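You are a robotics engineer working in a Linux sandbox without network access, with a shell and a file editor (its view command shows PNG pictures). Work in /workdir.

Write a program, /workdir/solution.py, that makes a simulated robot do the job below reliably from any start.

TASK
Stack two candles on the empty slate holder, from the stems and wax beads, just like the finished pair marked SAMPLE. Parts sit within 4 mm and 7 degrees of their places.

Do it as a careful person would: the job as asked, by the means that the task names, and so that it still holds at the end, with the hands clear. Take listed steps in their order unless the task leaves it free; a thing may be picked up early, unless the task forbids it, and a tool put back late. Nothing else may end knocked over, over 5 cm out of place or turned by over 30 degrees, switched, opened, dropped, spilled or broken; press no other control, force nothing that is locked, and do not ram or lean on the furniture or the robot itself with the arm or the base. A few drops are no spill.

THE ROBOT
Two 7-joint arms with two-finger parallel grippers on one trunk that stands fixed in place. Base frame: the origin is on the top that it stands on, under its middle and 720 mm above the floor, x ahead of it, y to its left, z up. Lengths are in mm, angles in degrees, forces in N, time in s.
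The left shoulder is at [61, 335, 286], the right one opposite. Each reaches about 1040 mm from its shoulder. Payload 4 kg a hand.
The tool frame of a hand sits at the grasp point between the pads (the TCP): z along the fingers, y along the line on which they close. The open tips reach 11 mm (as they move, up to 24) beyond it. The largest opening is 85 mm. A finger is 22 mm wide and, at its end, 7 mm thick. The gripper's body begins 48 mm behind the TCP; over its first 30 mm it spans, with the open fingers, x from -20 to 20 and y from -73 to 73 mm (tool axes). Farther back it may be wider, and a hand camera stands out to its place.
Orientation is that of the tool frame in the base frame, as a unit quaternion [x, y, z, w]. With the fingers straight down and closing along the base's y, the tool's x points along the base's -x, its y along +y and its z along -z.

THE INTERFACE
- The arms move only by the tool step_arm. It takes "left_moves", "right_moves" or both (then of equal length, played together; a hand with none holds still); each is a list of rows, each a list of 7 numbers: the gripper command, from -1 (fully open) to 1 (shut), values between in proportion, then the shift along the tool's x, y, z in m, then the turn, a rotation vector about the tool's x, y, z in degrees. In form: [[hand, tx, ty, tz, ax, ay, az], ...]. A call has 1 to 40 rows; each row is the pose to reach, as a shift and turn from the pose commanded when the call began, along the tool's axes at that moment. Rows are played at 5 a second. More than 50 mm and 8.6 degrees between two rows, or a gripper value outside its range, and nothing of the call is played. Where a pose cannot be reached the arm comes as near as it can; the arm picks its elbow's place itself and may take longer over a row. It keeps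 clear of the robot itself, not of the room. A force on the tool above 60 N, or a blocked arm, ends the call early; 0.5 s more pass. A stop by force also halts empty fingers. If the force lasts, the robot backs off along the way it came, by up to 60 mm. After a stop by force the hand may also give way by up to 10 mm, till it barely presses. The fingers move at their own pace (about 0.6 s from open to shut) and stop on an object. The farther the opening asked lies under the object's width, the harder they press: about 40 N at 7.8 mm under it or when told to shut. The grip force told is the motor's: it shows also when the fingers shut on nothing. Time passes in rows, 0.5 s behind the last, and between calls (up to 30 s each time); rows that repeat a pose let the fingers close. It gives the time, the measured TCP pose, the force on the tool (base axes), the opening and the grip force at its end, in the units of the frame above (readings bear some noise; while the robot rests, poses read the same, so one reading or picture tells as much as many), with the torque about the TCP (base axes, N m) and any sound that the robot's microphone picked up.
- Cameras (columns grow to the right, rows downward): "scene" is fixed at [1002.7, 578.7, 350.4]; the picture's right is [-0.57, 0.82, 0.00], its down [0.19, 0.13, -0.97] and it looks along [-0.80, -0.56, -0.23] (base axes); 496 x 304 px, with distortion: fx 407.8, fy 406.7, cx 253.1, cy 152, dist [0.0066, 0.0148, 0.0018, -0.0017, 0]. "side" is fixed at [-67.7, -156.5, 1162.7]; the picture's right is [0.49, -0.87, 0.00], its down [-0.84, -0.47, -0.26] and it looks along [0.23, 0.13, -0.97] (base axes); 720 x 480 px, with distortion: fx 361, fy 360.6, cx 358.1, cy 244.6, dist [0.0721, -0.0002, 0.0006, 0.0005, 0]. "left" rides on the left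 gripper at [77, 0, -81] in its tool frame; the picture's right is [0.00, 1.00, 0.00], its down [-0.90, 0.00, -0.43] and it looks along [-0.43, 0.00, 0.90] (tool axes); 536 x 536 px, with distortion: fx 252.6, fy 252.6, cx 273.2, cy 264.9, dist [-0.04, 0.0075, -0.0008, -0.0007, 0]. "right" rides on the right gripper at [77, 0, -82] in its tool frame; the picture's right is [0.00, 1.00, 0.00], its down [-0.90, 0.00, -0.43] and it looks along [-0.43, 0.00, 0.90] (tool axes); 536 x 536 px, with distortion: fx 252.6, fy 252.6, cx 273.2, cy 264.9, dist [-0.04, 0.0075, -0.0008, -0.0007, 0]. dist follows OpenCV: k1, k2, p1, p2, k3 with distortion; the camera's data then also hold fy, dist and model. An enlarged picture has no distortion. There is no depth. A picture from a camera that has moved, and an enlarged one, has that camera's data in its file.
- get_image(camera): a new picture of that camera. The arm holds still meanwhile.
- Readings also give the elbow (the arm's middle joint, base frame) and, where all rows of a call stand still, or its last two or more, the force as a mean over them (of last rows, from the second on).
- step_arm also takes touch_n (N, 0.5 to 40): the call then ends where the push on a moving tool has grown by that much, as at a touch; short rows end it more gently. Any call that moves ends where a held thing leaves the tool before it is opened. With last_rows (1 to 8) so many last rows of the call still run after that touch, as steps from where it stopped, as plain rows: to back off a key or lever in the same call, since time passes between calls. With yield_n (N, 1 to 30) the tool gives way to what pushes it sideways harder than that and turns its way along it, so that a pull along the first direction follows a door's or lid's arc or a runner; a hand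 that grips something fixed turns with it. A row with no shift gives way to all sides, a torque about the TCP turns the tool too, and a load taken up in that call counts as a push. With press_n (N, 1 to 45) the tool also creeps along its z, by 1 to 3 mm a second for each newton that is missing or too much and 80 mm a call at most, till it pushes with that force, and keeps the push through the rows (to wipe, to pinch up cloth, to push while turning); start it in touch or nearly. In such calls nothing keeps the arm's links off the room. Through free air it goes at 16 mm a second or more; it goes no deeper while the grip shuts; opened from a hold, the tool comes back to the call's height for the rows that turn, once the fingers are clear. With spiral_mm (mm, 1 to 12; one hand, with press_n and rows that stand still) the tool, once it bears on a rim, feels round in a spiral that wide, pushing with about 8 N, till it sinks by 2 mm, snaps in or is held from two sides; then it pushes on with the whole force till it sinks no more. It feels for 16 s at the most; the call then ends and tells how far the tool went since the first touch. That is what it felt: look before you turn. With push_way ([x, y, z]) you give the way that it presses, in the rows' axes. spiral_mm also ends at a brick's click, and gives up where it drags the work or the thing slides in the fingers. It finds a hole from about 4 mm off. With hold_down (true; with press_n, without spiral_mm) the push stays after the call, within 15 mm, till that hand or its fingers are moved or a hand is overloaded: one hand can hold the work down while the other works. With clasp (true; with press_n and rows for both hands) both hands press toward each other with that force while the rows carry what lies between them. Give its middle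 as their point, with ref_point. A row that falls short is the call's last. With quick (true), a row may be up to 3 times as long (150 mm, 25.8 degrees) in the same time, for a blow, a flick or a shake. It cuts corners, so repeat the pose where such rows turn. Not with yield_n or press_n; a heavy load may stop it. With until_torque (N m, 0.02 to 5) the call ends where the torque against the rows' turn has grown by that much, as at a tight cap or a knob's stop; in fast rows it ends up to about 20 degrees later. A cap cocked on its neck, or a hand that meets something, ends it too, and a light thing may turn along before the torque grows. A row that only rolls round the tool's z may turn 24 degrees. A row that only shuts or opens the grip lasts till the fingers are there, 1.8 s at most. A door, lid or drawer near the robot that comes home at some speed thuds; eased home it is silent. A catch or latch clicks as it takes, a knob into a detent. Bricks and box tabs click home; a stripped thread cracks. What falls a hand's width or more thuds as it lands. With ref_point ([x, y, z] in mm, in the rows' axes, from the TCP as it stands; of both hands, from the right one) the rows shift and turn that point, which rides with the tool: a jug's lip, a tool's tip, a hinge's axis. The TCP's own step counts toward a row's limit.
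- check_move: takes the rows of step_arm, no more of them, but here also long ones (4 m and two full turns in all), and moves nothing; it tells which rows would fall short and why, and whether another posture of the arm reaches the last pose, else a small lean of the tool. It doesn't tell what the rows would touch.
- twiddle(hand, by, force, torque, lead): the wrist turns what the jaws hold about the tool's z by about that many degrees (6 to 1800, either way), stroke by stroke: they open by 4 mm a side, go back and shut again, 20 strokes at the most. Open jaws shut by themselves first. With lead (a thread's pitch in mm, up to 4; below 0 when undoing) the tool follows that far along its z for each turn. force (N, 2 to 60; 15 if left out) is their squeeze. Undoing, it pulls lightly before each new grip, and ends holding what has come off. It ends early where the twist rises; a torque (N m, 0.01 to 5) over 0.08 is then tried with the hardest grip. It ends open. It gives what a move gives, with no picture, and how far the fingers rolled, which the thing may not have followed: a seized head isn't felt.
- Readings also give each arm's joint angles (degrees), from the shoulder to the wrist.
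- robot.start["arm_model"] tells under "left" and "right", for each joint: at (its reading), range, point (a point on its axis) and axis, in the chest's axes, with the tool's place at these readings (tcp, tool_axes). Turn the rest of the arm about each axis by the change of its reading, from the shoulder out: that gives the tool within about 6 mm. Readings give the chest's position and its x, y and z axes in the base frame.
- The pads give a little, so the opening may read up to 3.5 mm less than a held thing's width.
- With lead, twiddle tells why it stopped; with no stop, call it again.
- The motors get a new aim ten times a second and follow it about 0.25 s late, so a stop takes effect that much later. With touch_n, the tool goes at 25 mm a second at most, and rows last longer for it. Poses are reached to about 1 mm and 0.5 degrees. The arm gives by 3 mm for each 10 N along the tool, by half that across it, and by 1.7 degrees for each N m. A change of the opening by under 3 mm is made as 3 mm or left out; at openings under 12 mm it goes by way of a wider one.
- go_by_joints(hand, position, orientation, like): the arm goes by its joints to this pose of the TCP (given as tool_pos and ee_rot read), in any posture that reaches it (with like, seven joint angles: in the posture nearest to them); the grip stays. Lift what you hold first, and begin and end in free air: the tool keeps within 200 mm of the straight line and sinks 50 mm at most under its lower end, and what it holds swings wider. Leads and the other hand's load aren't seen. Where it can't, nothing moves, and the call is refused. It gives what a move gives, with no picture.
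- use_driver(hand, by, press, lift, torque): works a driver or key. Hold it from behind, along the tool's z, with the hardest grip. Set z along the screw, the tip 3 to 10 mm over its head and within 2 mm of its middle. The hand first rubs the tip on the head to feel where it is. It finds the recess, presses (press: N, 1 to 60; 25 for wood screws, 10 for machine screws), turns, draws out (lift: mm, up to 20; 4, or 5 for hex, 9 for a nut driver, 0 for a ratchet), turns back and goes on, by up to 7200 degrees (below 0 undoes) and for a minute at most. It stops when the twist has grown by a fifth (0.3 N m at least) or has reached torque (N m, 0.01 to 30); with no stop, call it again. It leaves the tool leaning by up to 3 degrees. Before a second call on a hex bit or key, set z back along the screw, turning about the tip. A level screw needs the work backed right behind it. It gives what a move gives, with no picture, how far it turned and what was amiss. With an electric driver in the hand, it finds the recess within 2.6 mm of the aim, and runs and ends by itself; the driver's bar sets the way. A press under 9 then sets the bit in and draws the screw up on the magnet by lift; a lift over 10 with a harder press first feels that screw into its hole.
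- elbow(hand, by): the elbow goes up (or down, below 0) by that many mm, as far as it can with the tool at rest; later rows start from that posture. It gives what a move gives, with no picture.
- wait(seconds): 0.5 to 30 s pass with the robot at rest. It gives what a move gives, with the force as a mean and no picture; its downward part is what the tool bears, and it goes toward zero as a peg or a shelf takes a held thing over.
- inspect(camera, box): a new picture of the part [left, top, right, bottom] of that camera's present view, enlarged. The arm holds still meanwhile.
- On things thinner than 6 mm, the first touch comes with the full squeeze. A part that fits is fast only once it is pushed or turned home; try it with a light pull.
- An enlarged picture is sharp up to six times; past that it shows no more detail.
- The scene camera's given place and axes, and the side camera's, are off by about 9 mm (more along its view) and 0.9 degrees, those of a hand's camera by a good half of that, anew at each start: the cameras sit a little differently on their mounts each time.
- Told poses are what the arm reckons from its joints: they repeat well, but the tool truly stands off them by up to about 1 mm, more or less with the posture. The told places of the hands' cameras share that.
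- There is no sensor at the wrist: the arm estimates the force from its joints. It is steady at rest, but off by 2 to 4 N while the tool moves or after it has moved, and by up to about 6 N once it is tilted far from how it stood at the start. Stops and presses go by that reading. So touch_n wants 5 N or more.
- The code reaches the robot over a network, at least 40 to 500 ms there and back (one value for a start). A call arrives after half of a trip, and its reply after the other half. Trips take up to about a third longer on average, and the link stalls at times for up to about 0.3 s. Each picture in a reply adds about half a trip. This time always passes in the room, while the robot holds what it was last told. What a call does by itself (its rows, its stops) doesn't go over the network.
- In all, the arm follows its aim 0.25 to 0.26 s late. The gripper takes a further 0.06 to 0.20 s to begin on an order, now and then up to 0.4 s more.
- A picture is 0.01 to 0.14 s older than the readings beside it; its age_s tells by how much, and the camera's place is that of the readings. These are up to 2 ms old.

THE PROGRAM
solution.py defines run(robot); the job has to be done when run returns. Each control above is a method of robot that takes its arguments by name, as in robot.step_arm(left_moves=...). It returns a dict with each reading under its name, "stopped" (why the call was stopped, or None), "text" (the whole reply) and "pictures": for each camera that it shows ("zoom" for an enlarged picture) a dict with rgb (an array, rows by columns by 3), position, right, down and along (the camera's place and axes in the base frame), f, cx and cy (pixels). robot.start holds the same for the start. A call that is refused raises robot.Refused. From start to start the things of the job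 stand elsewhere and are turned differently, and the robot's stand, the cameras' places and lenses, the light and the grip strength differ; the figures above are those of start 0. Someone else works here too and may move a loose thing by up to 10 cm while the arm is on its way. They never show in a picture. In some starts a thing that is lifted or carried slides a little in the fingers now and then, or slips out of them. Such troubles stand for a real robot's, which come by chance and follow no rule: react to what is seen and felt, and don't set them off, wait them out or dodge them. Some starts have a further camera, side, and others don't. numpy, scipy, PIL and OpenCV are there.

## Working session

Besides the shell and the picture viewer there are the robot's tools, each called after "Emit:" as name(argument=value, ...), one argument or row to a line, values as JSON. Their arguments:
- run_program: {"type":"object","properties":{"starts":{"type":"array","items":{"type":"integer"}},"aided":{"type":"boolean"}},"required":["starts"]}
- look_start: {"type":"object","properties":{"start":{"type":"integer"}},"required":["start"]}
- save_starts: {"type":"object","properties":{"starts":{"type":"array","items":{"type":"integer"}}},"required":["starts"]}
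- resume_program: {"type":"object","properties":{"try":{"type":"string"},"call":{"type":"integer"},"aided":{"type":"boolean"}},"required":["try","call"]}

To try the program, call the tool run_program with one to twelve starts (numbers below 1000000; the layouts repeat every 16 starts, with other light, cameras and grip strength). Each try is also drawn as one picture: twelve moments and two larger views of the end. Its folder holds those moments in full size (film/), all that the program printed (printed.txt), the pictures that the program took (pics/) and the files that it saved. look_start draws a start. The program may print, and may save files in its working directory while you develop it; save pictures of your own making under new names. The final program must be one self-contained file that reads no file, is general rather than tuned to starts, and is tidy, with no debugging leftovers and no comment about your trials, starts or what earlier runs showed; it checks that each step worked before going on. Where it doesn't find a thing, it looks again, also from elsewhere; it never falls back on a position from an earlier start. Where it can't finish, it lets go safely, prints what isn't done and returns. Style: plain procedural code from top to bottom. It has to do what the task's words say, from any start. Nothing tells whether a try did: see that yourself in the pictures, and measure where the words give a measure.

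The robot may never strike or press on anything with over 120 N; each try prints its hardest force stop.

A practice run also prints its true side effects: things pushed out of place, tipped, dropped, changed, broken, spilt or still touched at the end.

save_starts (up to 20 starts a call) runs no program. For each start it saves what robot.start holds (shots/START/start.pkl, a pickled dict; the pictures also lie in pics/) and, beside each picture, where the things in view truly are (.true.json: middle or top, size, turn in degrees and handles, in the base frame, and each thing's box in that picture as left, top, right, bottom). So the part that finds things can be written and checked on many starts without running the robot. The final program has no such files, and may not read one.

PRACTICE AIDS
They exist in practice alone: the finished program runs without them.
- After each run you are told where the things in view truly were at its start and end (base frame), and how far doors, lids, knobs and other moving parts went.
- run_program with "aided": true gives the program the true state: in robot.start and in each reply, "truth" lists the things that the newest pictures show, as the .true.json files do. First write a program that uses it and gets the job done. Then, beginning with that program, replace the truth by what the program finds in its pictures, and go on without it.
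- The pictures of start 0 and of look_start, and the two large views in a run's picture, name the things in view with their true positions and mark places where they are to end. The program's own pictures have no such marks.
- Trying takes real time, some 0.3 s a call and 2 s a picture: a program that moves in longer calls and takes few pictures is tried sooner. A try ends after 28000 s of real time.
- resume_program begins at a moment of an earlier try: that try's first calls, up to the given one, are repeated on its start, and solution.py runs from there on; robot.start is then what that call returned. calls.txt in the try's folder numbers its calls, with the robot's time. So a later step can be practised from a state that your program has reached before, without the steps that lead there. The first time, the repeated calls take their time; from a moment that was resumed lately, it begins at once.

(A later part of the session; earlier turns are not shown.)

View /workdir/v/side0.png

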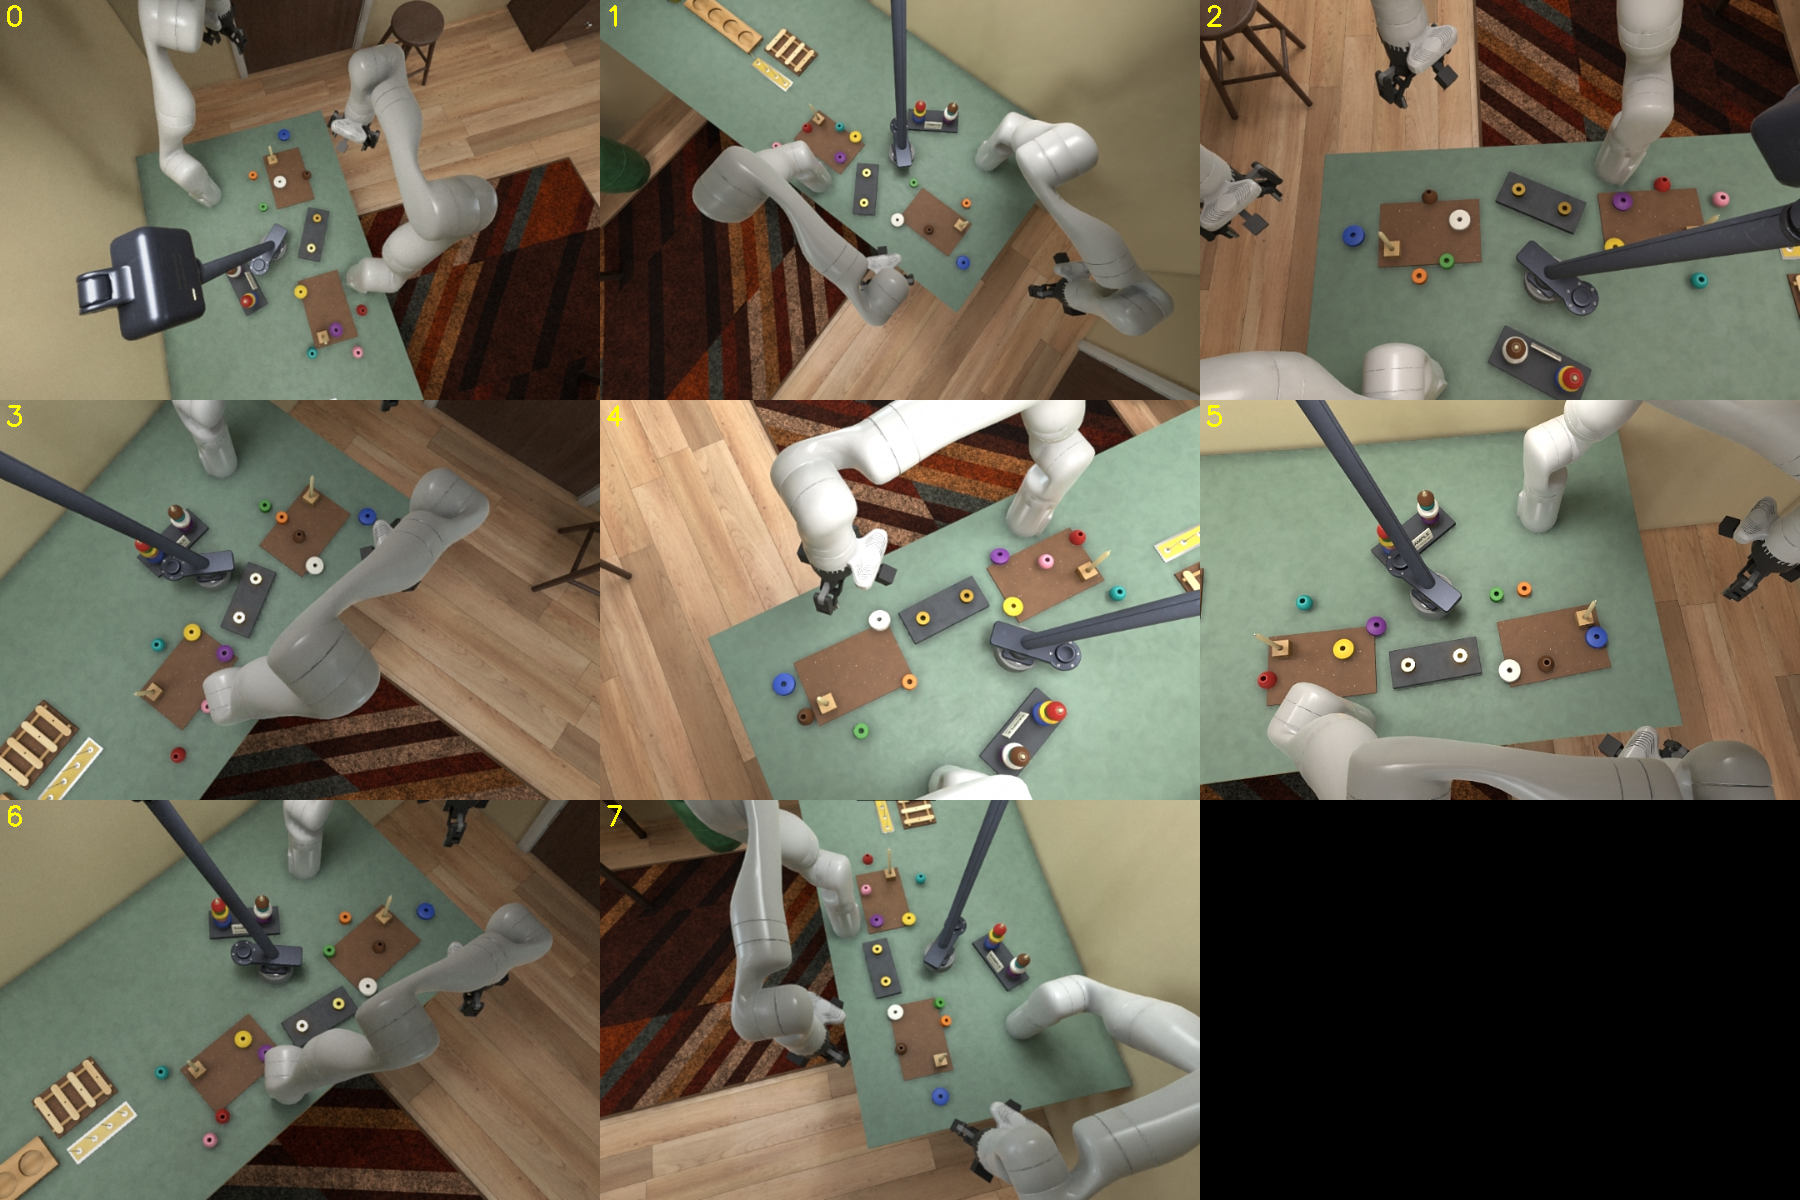

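View /workdir/v/scene0.png

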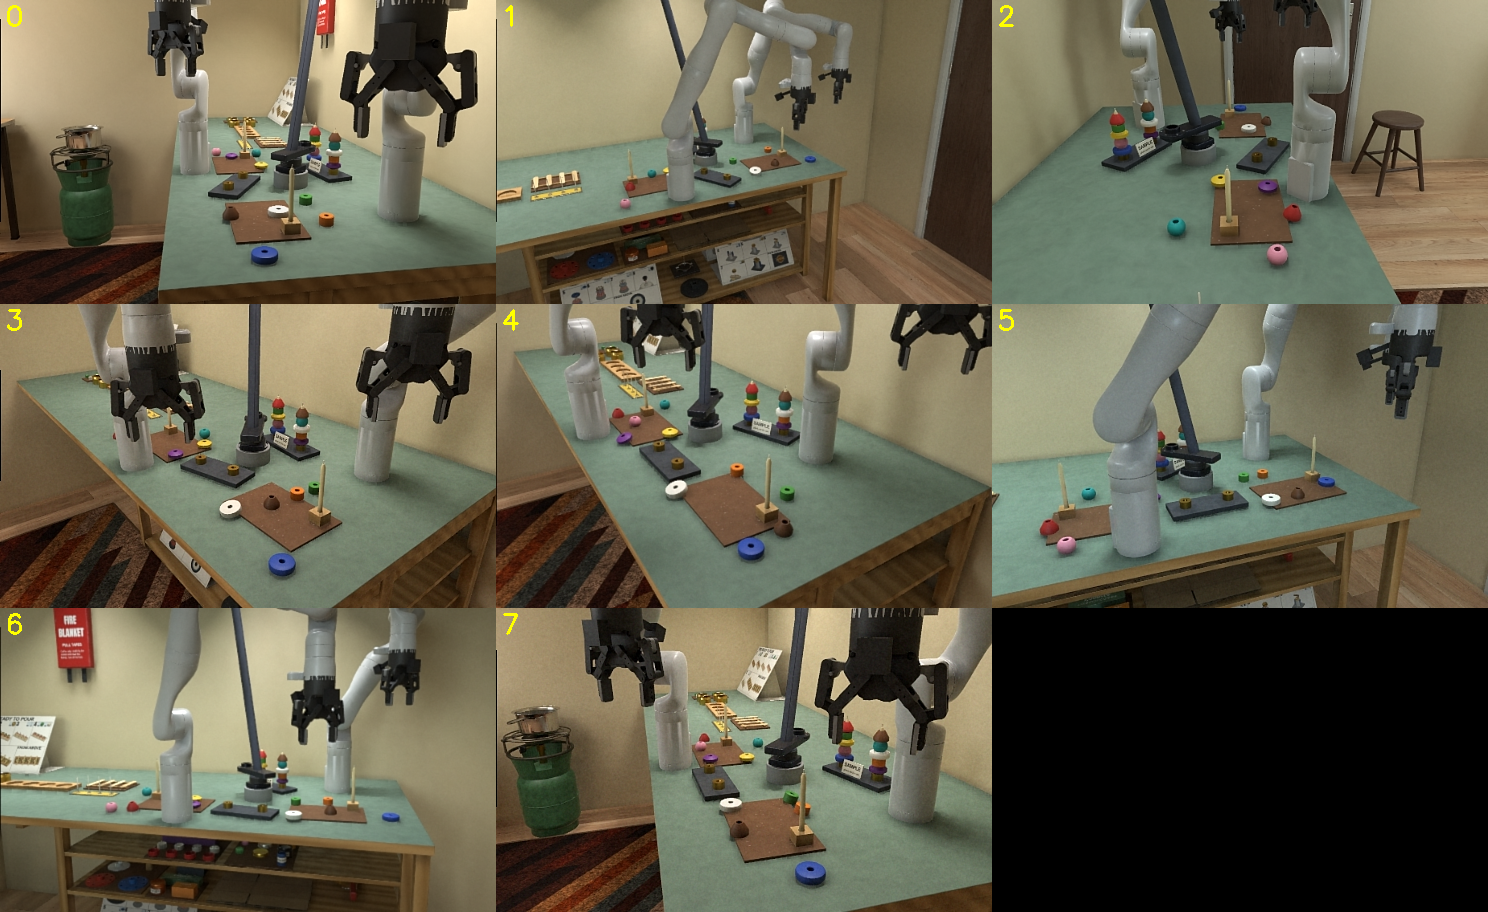

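View /workdir/v/side1.png

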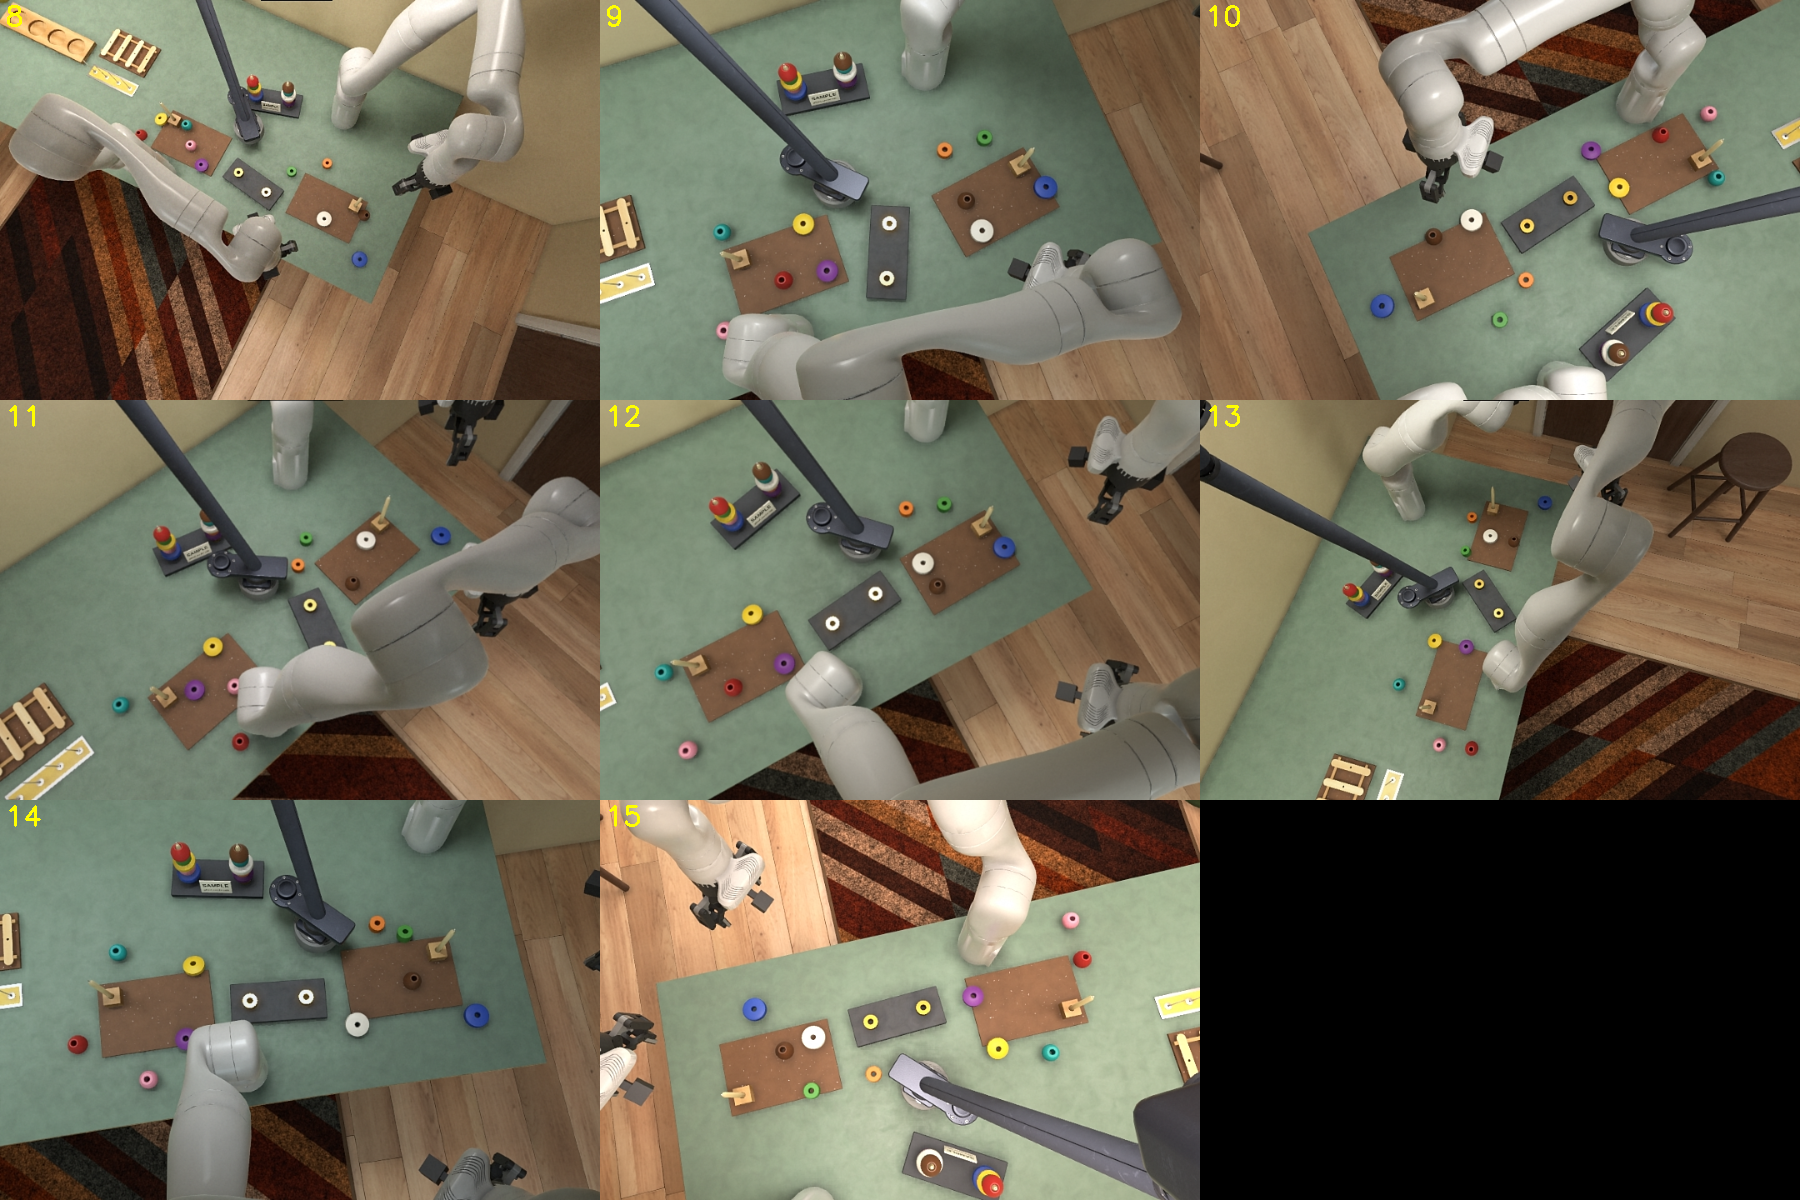

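View /workdir/v/scene1.png

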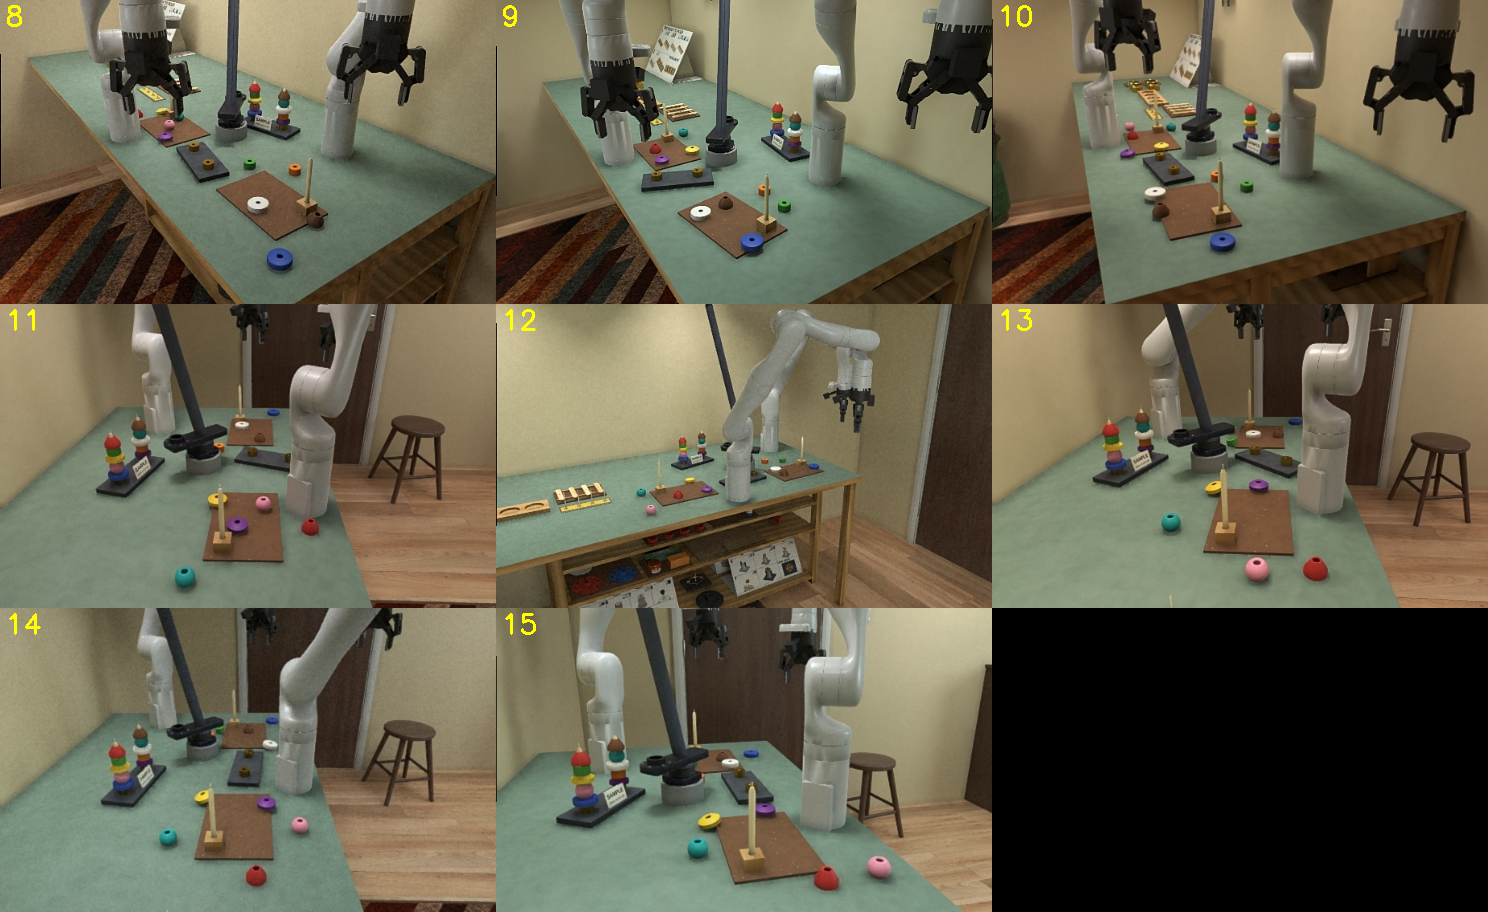

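Emit:
look_start(
  start=4,
)

```text
time_s: 0.0
left_tool_pos: [365.3, 509.7, 344.2]
left_ee_rot: [0.001, 1.0, 0.0, -0.001]
left_ft_force: [0.0, 0.0, 0.0]
left_wrist_torque: [0.0, 0.0, 0.0]
left_opening: 85.0
left_grip_force: 0.0
left_joint angles: [-4.9, 5.9, 29.1, 94.0, -2.9, 80.9, -145.5]
left_elbow: [106.1, 339.9, 703.9]
right_tool_pos: [372.2, 53.1, 319.4]
right_ee_rot: [0.0, 1.0, 0.0, 0.001]
right_ft_force: [0.0, 0.0, 0.0]
right_wrist_torque: [0.0, 0.0, 0.0]
right_opening: 85.0
right_grip_force: 0.2
right_joint angles: [51.4, 25.5, 1.2, 71.2, -0.4, 83.3, 129.8]
right_elbow: [177.1, -191.9, 666.1]
chest position: [0.1, -0.1, 285.7]
chest axes: [[1.0, 0.0, 0.0], [0.0, 1.0, 0.0], [0.0, 0.0, 1.0]]
pictures: runs/002_start4/pics/000_scene.png, runs/002_start4/pics/000_right.png, runs/002_start4/pics/000_left.png, runs/002_start4/pics/000_side.png
```

```bash
cd /workdir && cat > common.py <<'E'
import json,glob,pickle,numpy as np,cv2
def truth(s):
    th={}
    for f in glob.glob(f'shots/{s}/pics/*.true.json'):
        for t in json.load(open(f))['things']:
            th[(t['name'],tuple(t['centre']))]=t
    return list(th.values())
def start(s): return pickle.load(open(f'shots/{s}/start.pkl','rb'))
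E
python3 -c "
import cv2,numpy as np
c={0:(325,155),1:(205,140),2:(140,135),3:(290,125),4:(272,110),5:(175,150),6:(270,165),7:(365,150),8:(270,112),9:(290,130),10:(268,132),11:(128,152),12:(195,148),13:(138,150),14:(130,160),15:(598-496,165)}
ims=[]
for s in range(16):
    im=cv2.imread(f'shots/{s}/pics/000_scene.png'); x,y=c[s]
    im=cv2.resize(im[y-50:y+50,x-55:x+55],None,fx=4,fy=4,interpolation=cv2.INTER_CUBIC); cv2.putText(im,str(s),(5,25),0,0.9,(0,255,255),2); ims.append(im)
cv2.imwrite('v/a.png',np.vstack([np.hstack(ims[i*4:i*4+4]) for i in range(4)]))
"
```

```text
(no output)
```

View /workdir/v/a.png

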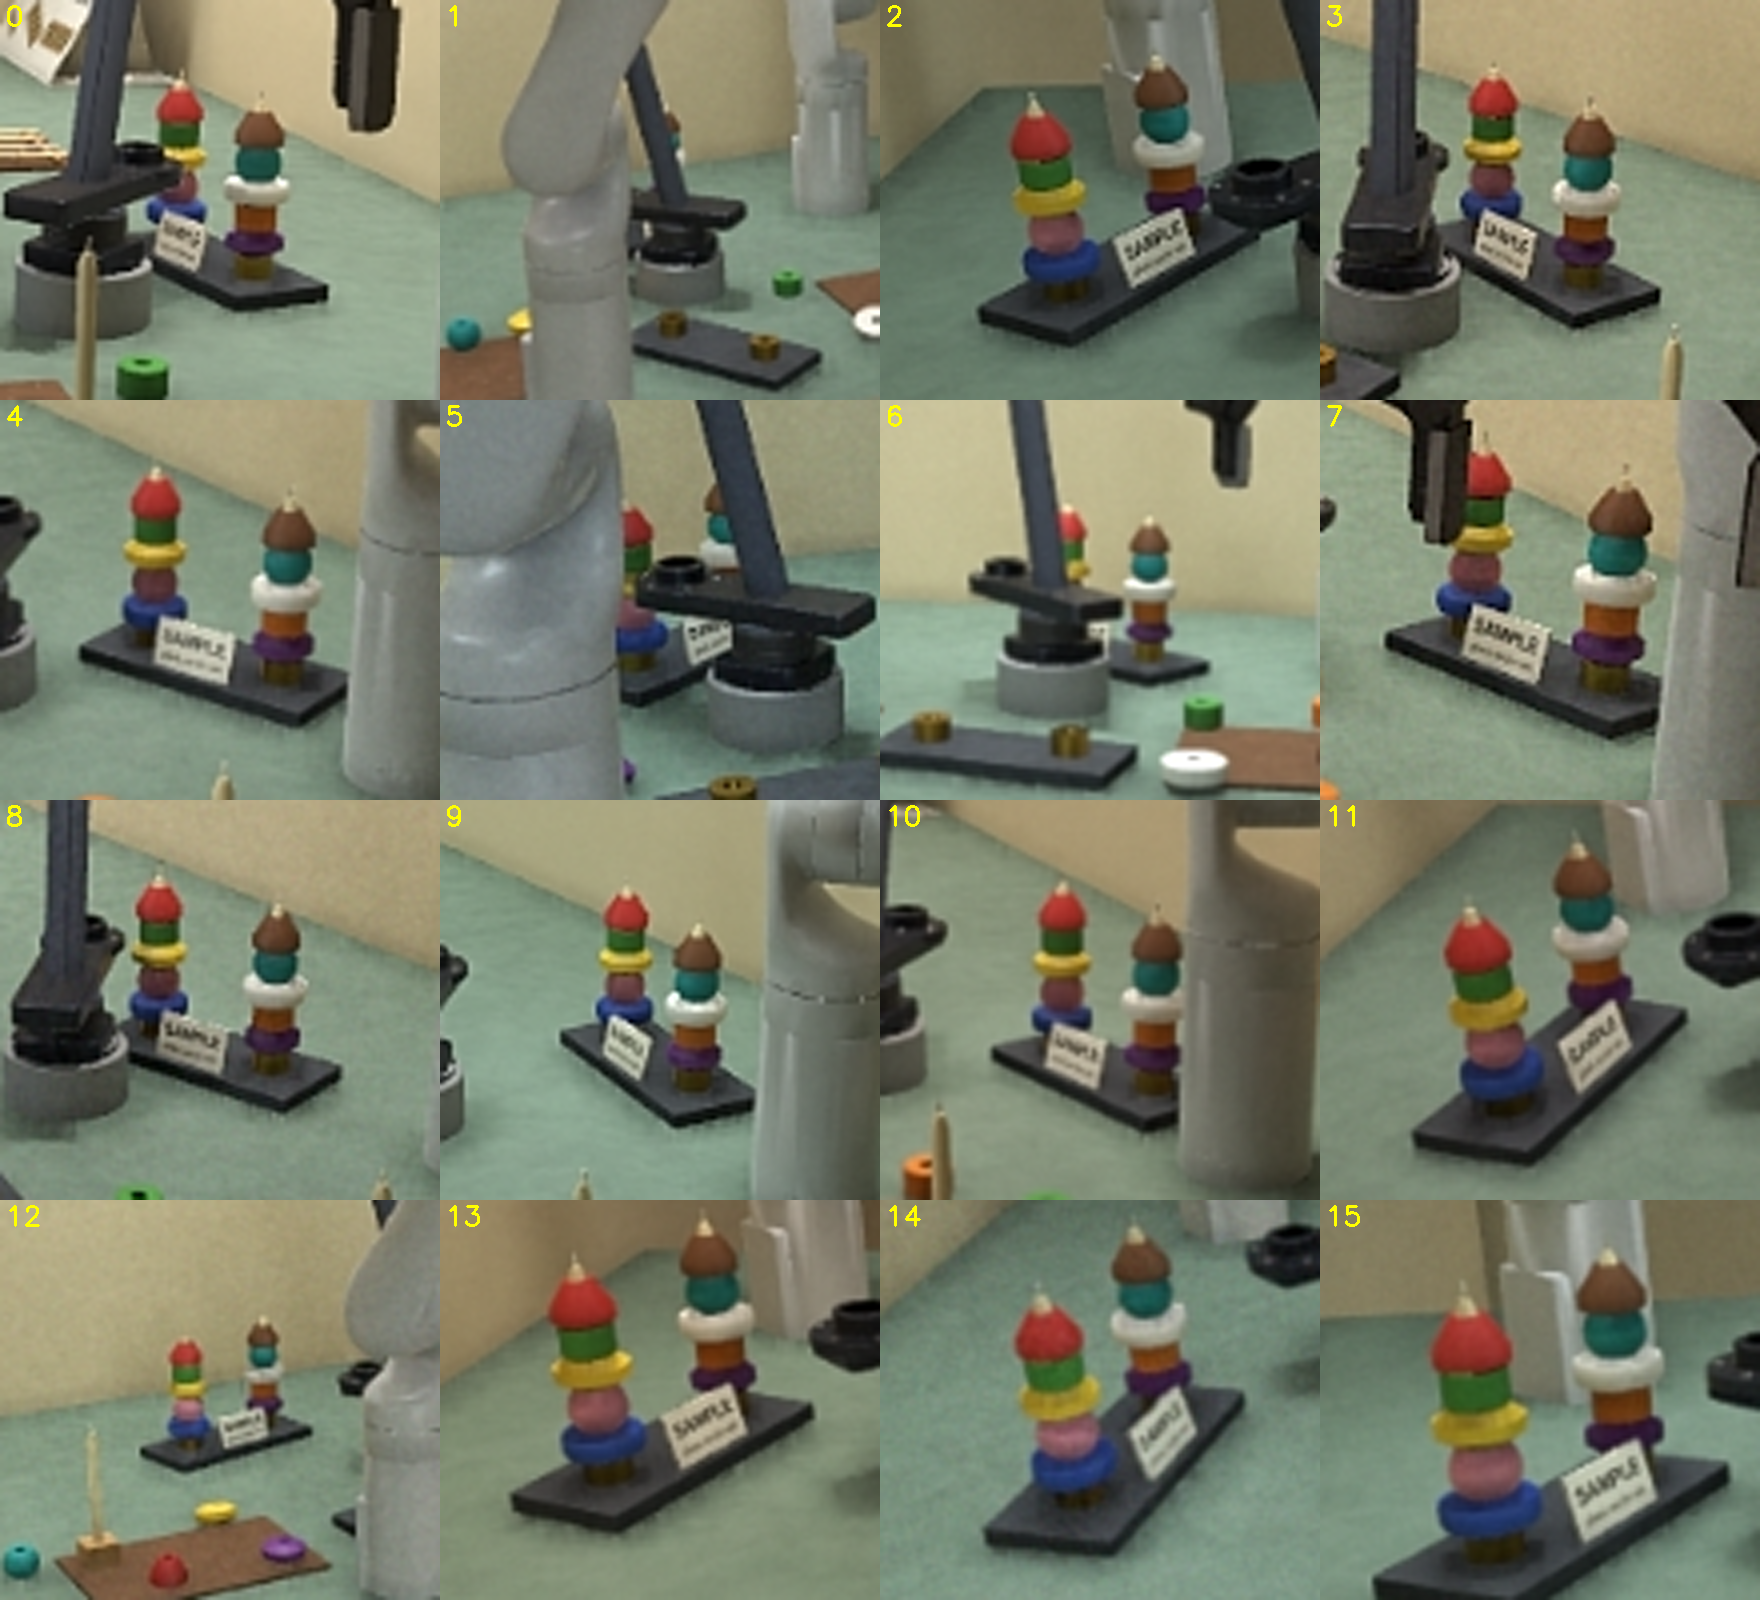

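View /workdir/runs/002_start4/pics/000_side.png

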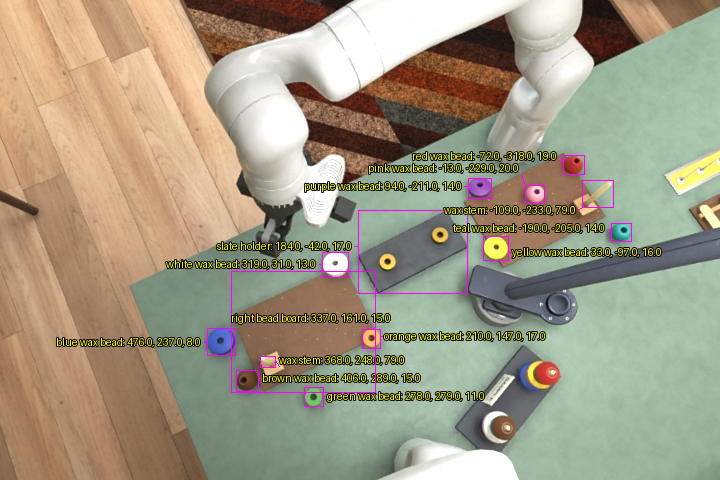

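```bash
cd /workdir && cat > solution.py <<'E'
import numpy as np, os, time, sys
from scipy.spatial.transform import Rotation as Rot
def run(robot):
    print(os.getcwd(), os.listdir('.'), os.path.exists('/workdir/common.py'), os.cpu_count())
    print([a for a in dir(robot) if not a.startswith('_')])
    s=robot.start
    for box in ([110,0,220,75],[390,0,496,70],[180,70,290,145],[130,130,230,190],[40,40,160,140]):
        r=robot.inspect(camera='scene',box=box)
    print({k:(v if k!='pictures' else {c:{a:(b.shape if a=='rgb' else b) for a,b in p.items()} for c,p in v.items()}) for k,v in r.items()})
    r=robot.check_move(right_moves=[[-1,0.25,-0.2,0.1,0,0,0],[-1,0.25,-0.2,0.3,0,0,0]])
    print(r)
    r=robot.check_move(right_moves=[[-1,0.3,-0.05,0.1,0,0,0],[-1,0.37,-0.05,0.1,0,0,0]])
    print(r)
    r=robot.check_move(right_moves=[[-1,0.1,-0.05,0.1,0,0,0]])
    print(r)
    r=robot.step_arm(right_moves=[[-1,0.0,0,0,0,0,18*i] for i in range(1,6)])
    print({k:(v if k!='pictures' else list(v)) for k,v in r.items()})
    r=robot.get_image(camera='scene')
    for box in ([100,0,230,85],):
        r=robot.inspect(camera='scene',box=box)
    r=robot.step_arm(right_moves=[[-1,0.0,0,0,0,0,-18*i] for i in range(1,6)])
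    r=robot.step_arm(right_moves=[[-1,0.02*i,-0.012*i,0.028*i,0,0,0] for i in range(1,9)])
    print(r['text'])
    r=robot.get_image(camera='right')
    r=robot.get_image(camera='scene')
    r=robot.inspect(camera='right',box=[170,150,370,350])
    r=robot.inspect(camera='scene',box=[120,40,260,180])
E
```

```text
(no output)
```

Emit:
run_program(
  starts=[4],
)

```text
start 4: the program ran to its end; ended at 8 s after 17 calls; force stops 0; side effects: none; picture: runs/003_start4/film.png
truly, at the start (base frame, mm): slate holder middle [184.0, -42.0, 17.0], turned 46.0 degrees; wax stem middle [-109.0, -233.0, 79.0], turned 135.0 degrees; wax stem middle [368.0, 248.0, 79.0], turned 133.0 degrees; blue wax bead middle [476.0, 237.0, 8.0], turned 23.0 degrees; pink wax bead middle [-13.0, -229.0, 20.0], turned 178.0 degrees; yellow wax bead middle [33.0, -97.0, 16.0], turned 141.0 degrees; green wax bead middle [278.0, 279.0, 11.0], turned 68.0 degrees; red wax bead middle [-72.0, -318.0, 19.0], turned 118.0 degrees; purple wax bead middle [94.0, -211.0, 14.0], turned 129.0 degrees; orange wax bead middle [210.0, 147.0, 17.0], turned -100.0 degrees; white wax bead middle [319.0, 31.0, 13.0], turned -65.0 degrees; teal wax bead middle [-190.0, -205.0, 14.0], turned -34.0 degrees; brown wax bead middle [406.0, 289.0, 15.0], turned -32.0 degrees; right bead board middle [337.0, 161.0, 15.0], turned 43.0 degrees
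truly, at the end (base frame, mm): slate holder middle [184.0, -42.0, 17.0], turned 46.0 degrees; wax stem middle [-109.0, -233.0, 79.0], turned 135.0 degrees; wax stem middle [368.0, 248.0, 79.0], turned 133.0 degrees; blue wax bead middle [476.0, 237.0, 8.0], turned 23.0 degrees; pink wax bead middle [-13.0, -229.0, 20.0], turned 178.0 degrees; yellow wax bead middle [33.0, -97.0, 16.0], turned 141.0 degrees; green wax bead middle [278.0, 279.0, 11.0], turned 68.0 degrees; red wax bead middle [-72.0, -318.0, 19.0], turned 118.0 degrees; purple wax bead middle [94.0, -211.0, 14.0], turned 129.0 degrees; orange wax bead middle [210.0, 147.0, 17.0], turned -100.0 degrees; white wax bead middle [319.0, 31.0, 13.0], turned -65.0 degrees; teal wax bead middle [-190.0, -205.0, 14.0], turned -34.0 degrees; brown wax bead middle [406.0, 289.0, 15.0], turned -32.0 degrees; right bead board middle [337.0, 161.0, 15.0], turned 43.0 degrees; left bead board middle [-21.0, -205.0, 15.0], turned 45.0 degrees; stacking candle sample middle [-61.0, 175.0, 81.0], turned 66.0 degrees
ictures': {}}
{'stopped': None, 'text': 'every row is in reach', 'every row is in reach': '', 'pictures': {}}
{'stopped': None, 'text': "time_s: 2.9\nleft_tool_pos: [365.3, 509.7, 344.1]\nleft_ee_rot: [0.001, 1.0, 0.0, -0.001]\nleft_ft_force: [-0.4, 0.1, -0.2]\nleft_wrist_torque: [0.01, -0.08, 0.02]\nleft_opening: 85.0\nleft_grip_force: 0.0\nleft_joint angles: [-4.9, 5.9, 29.1, 94.0, -2.9, 80.9, -145.5]\nleft_elbow: [106.1, 339.9, 703.9]\nright_tool_pos: [371.7, 53.6, 319.4]\nright_ee_rot: [0.708, 0.706, 0.001, -0.001]\nright_ft_force: [-1.2, -0.4, 0.5]\nright_wrist_torque: [0.06, -0.35, 0.13]\nright_opening: 85.0\nright_grip_force: 0.0\nright_joint angles: [84.4, 34.0, 62.9, 72.7, -30.1, 90.1, 63.6]\nright_elbow: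 [91.9, -92.0, 630.8]\nright joints allow a turn about the tool's z of: [260.0, -130.0]\nchest position: [0.1, -0.1, 285.7]\nchest axes: [[1.0, 0.0, 0.0], [0.0, 1.0, 0.0], [0.0, 0.0, 1.0]]", 'time_s': 2.9, 'left_tool_pos': [365.3, 509.7, 344.1], 'left_ee_rot': [0.001, 1.0, 0.0, -0.001], 'left_ft_force': [-0.4, 0.1, -0.2], 'left_wrist_torque': [0.01, -0.08, 0.02], 'left_opening': 85.0, 'left_grip_force': 0.0, 'left_joint angles': [-4.9, 5.9, 29.1, 94.0, -2.9, 80.9, -145.5], 'left_elbow': [106.1, 339.9, 703.9], 'right_tool_pos': [371.7, 53.6, 319.4], 'right_ee_rot': [0.708, 0.706, 0.001, -0.001], 'right_ft_force': [-1.2, -0.4, 0.5], 'right_wrist_torque': [0.06, -0.35, 0.13], 'right_opening': 85.0, 'right_grip_force': 0.0, 'right_joint angles': [84.4, 34.0, 62.9, 72.7, -30.1, 90.1, 63.6], 'right_elbow': [91.9, -92.0, 630.8], "right joints allow a turn about the tool's z of": [260.0, -130.0], 'chest position': [0.1, -0.1, 285.7], 'chest axes': [[1.0, 0.0, 0.0], [0.0, 1.0, 0.0], [0.0, 0.0, 1.0]], 'pictures': []}
time_s: 7.3
left_tool_pos: [365.3, 509.7, 344.1]
left_ee_rot: [0.001, 1.0, 0.0, -0.001]
left_ft_force: [-0.4, 0.0, -0.2]
left_wrist_torque: [-0.01, -0.07, 0.02]
left_opening: 85.0
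left_grip_force: 0.1
left_joint angles: [-4.9, 5.9, 29.1, 94.0, -2.9, 80.9, -145.5]
left_elbow: [106.1, 339.9, 703.9]
right_tool_pos: [212.5, -44.0, 95.0]
right_ee_rot: [0.0, 1.0, -0.001, 0.001]
right_ft_force: [0.2, 0.7, 1.2]
right_wrist_torque: [-0.13, 0.04, 0.18]
right_opening: 85.0
right_grip_force: 0.0
right_joint angles: [52.7, 23.4, -11.7, 125.9, 9.1, 31.4, 108.7]
right_elbow: [164.9, -201.0, 672.0]
right joints allow a turn about the tool's z of: [320.0, -130.0]
chest position: [0.1, -0.1, 285.7]
chest axes: [[1.0, 0.0, 0.0], [0.0, 1.0, 0.0], [0.0, 0.0, 1.0]]
```

```bash
cd /workdir && ls -R runs/003_start4; cut -c1-1200 runs/003_start4/printed.txt | head -7; cat runs/003_start4/calls.txt | cut -c1-200
cat > mont.py <<'E'
import sys,cv2,numpy as np
def mont(files,out,cols=3,w=560,h=None):
    ims=[]
    h=h or w
    for f in files:
        im=cv2.imread(f) if isinstance(f,str) else f
        k=min(w/im.shape[1],h/im.shape[0]); im=cv2.resize(im,None,fx=k,fy=k,interpolation=cv2.INTER_AREA if k<1 else cv2.INTER_CUBIC)
        c=np.zeros((h,w,3),np.uint8); c[:im.shape[0],:im.shape[1]]=im[:h,:w]
        if isinstance(f,str): cv2.putText(c,f.split('/')[-1][:-4],(3,16),0,0.5,(0,255,255),1)
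        ims.append(c)
    while len(ims)%cols: ims.append(ims[0]*0)
    cv2.imwrite(out,np.vstack([np.hstack(ims[i:i+cols]) for i in range(0,len(ims),cols)]))
if __name__=='__main__': mont(sys.argv[3:],'v/a.png',int(sys.argv[1]),int(sys.argv[2]))
E
python3 mont.py 3 520 $(ls runs/003_start4/pics/*zoom*.png runs/003_start4/pics/0[1-9]*right.png)
```

```text
runs/003_start4:
calls.txt
film
film.png
pics
printed.txt
solution.py

runs/003_start4/film:
00_0s.png
01_0s.png
02_3s.png
03_3s.png
04_3s.png
05_3s.png
06_8s.png
07_8s.png
08_8s.png
09_8s.png
10_8s.png
11_8s.png

runs/003_start4/pics:
000_left.json
000_left.png
000_right.json
000_right.png
000_scene.json
000_scene.png
000_side.json
000_side.png
001_zoom.json
001_zoom.png
002_zoom.json
002_zoom.png
003_zoom.json
003_zoom.png
004_zoom.json
004_zoom.png
005_zoom.json
005_zoom.png
010_scene.json
010_scene.png
011_zoom.json
011_zoom.png
014_right.json
014_right.png
015_scene.json
015_scene.png
016_zoom.json
016_zoom.png
017_zoom.json
017_zoom.png
/workdir/runs/003_start4 ['.link', 'solution.py', 'printed.txt', 'pics'] True 2
['Refused', 'start']
{'stopped': None, 'text': '3.04 times; it has an f, cx and cy of its own', '3.04 times; it has an f, cx and cy of its own': '', 'pictures': {'zoom': {'position': array([1060.9,  344.6,  517.9]), 'right': array([-0.2006,  0.9797,  0.    ]), 'down': array([ 0.4559,  0.0934, -0.8851]), 'along': array([-0.8671, -0.1776, -0.4653]), 'f': 1241.5, 'cx': 712.0, 'cy': 341.9, 'age_s': 0.087, 'rgb': (305, 496, 3)}}}
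{'stopped': None, 'text': 'right hand would fall short: row 2 (row 2: joint 4 at its end (1 is at the shoulder); short by 98.0 mm and 0.0 degrees; no clear posture reaches the last pose from here; it does with the tool turned by [-15.0, 0.0, 0.0] degrees about the base axes)', 'right hand would fall short': 'row 2 (row 2: joint 4 at its end (1 is at the shoulder); short by 98.0 mm and 0.0 degrees; no clear posture reaches the last pose from here; it does with the tool turned by [-15.0, 0.0, 0.0] degrees about the base axes)', 'pictures': {}}
{'stopped': None, 'text': "right hand would fall short: row 2 (row 2: the arm would meet the robot's body; short by 58.0 mm and 0.0 degrees; no clear posture reaches the last pose from here; it does with the tool turned by [-30.0, 0.0, 0.0] degrees about the base axes)", 'right hand would fall short': "row 2 (row 2: the arm would meet the robot's body; short by 58.0 mm and 0.0 degrees; no clear posture reaches the last pose from here; it does with the tool turned by [-30.0, 0.0, 0.0] degrees about the base axes)", 'pictures': {}}
{'stopped': None, 'text': 'every row is in reach', 'every row is in reach': '', 'pictures': {}}
{'stopped': None, 'text': "time_s: 2.9\nleft_tool_pos: [365.3, 509.7, 344.1]\nleft_ee_rot: [0.001, 1.0, 0.0, -0.001]\nleft_ft_force: [-0.4, 0.1, -0.2]\nleft_wrist_torque: [0.01, -0.08, 0.02]\nleft_opening: 85.0\nleft_grip_force: 0.0\nleft_joint angles: [-4.9, 5.9, 29.1, 94.0, -2.9, 80.9, -145.5]\nleft_elbow: [106.1, 339.9, 703.9]\nright_tool_pos: [371.7, 53.6, 319.4]\nright_ee_rot: [0.708, 0.706, 0.001, -0.001]\nright_ft_force: [-1.2, -0.4, 0.5]\nright_wrist_torque: [0.06, -0.35, 0.13]\nright_opening: 85.0\nright_grip_force: 0.0\nright_joint angles: [84.4, 34.0, 62.9, 72.7, -30.1, 90.1, 63.6]\nright_elbow: [91.9,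 -92.0, 630.8]\nright joints allow a turn about the tool's z of: [260.0, -130.0]\nchest position: [0.1, -0.1, 285.7]\nchest axes: [[1.0, 0.0, 0.0], [0.0, 1.0, 0.0], [0.0, 0.0, 1.0]]", 'time_s': 2.9, 'left_tool_pos': [365.3, 509.7, 344.1], 'left_ee_rot': [0.001, 1.0, 0.0, -0.001], 'left_ft_force': [-0.4, 0.1, -0.2], 'left_wrist_torque': [0.01, -0.08, 0.02], 'left_opening': 85.0, 'left_grip_force': 0.0, 'left_joint angles': [-4.9, 5.9, 29.1, 94.0, -2.9, 80.9, -145.5], 'left_elbow': [106.1, 339.9, 703.9], 'right_tool_pos': [371.7, 53.6, 319.4], 'right_ee_rot': [0.708, 0.706, 0
1 0.1 s inspect
2 0.2 s inspect
3 0.3 s inspect
4 0.5 s inspect
5 0.6 s inspect
6 0.8 s check_move
7 0.9 s check_move
8 1.0 s check_move
9 2.9 s step_arm
10 3.0 s get_image
11 3.1 s inspect
12 5.0 s step_arm
13 7.3 s step_arm
14 7.4 s get_image
15 7.5 s get_image
16 7.7 s inspect
17 7.8 s inspect
```

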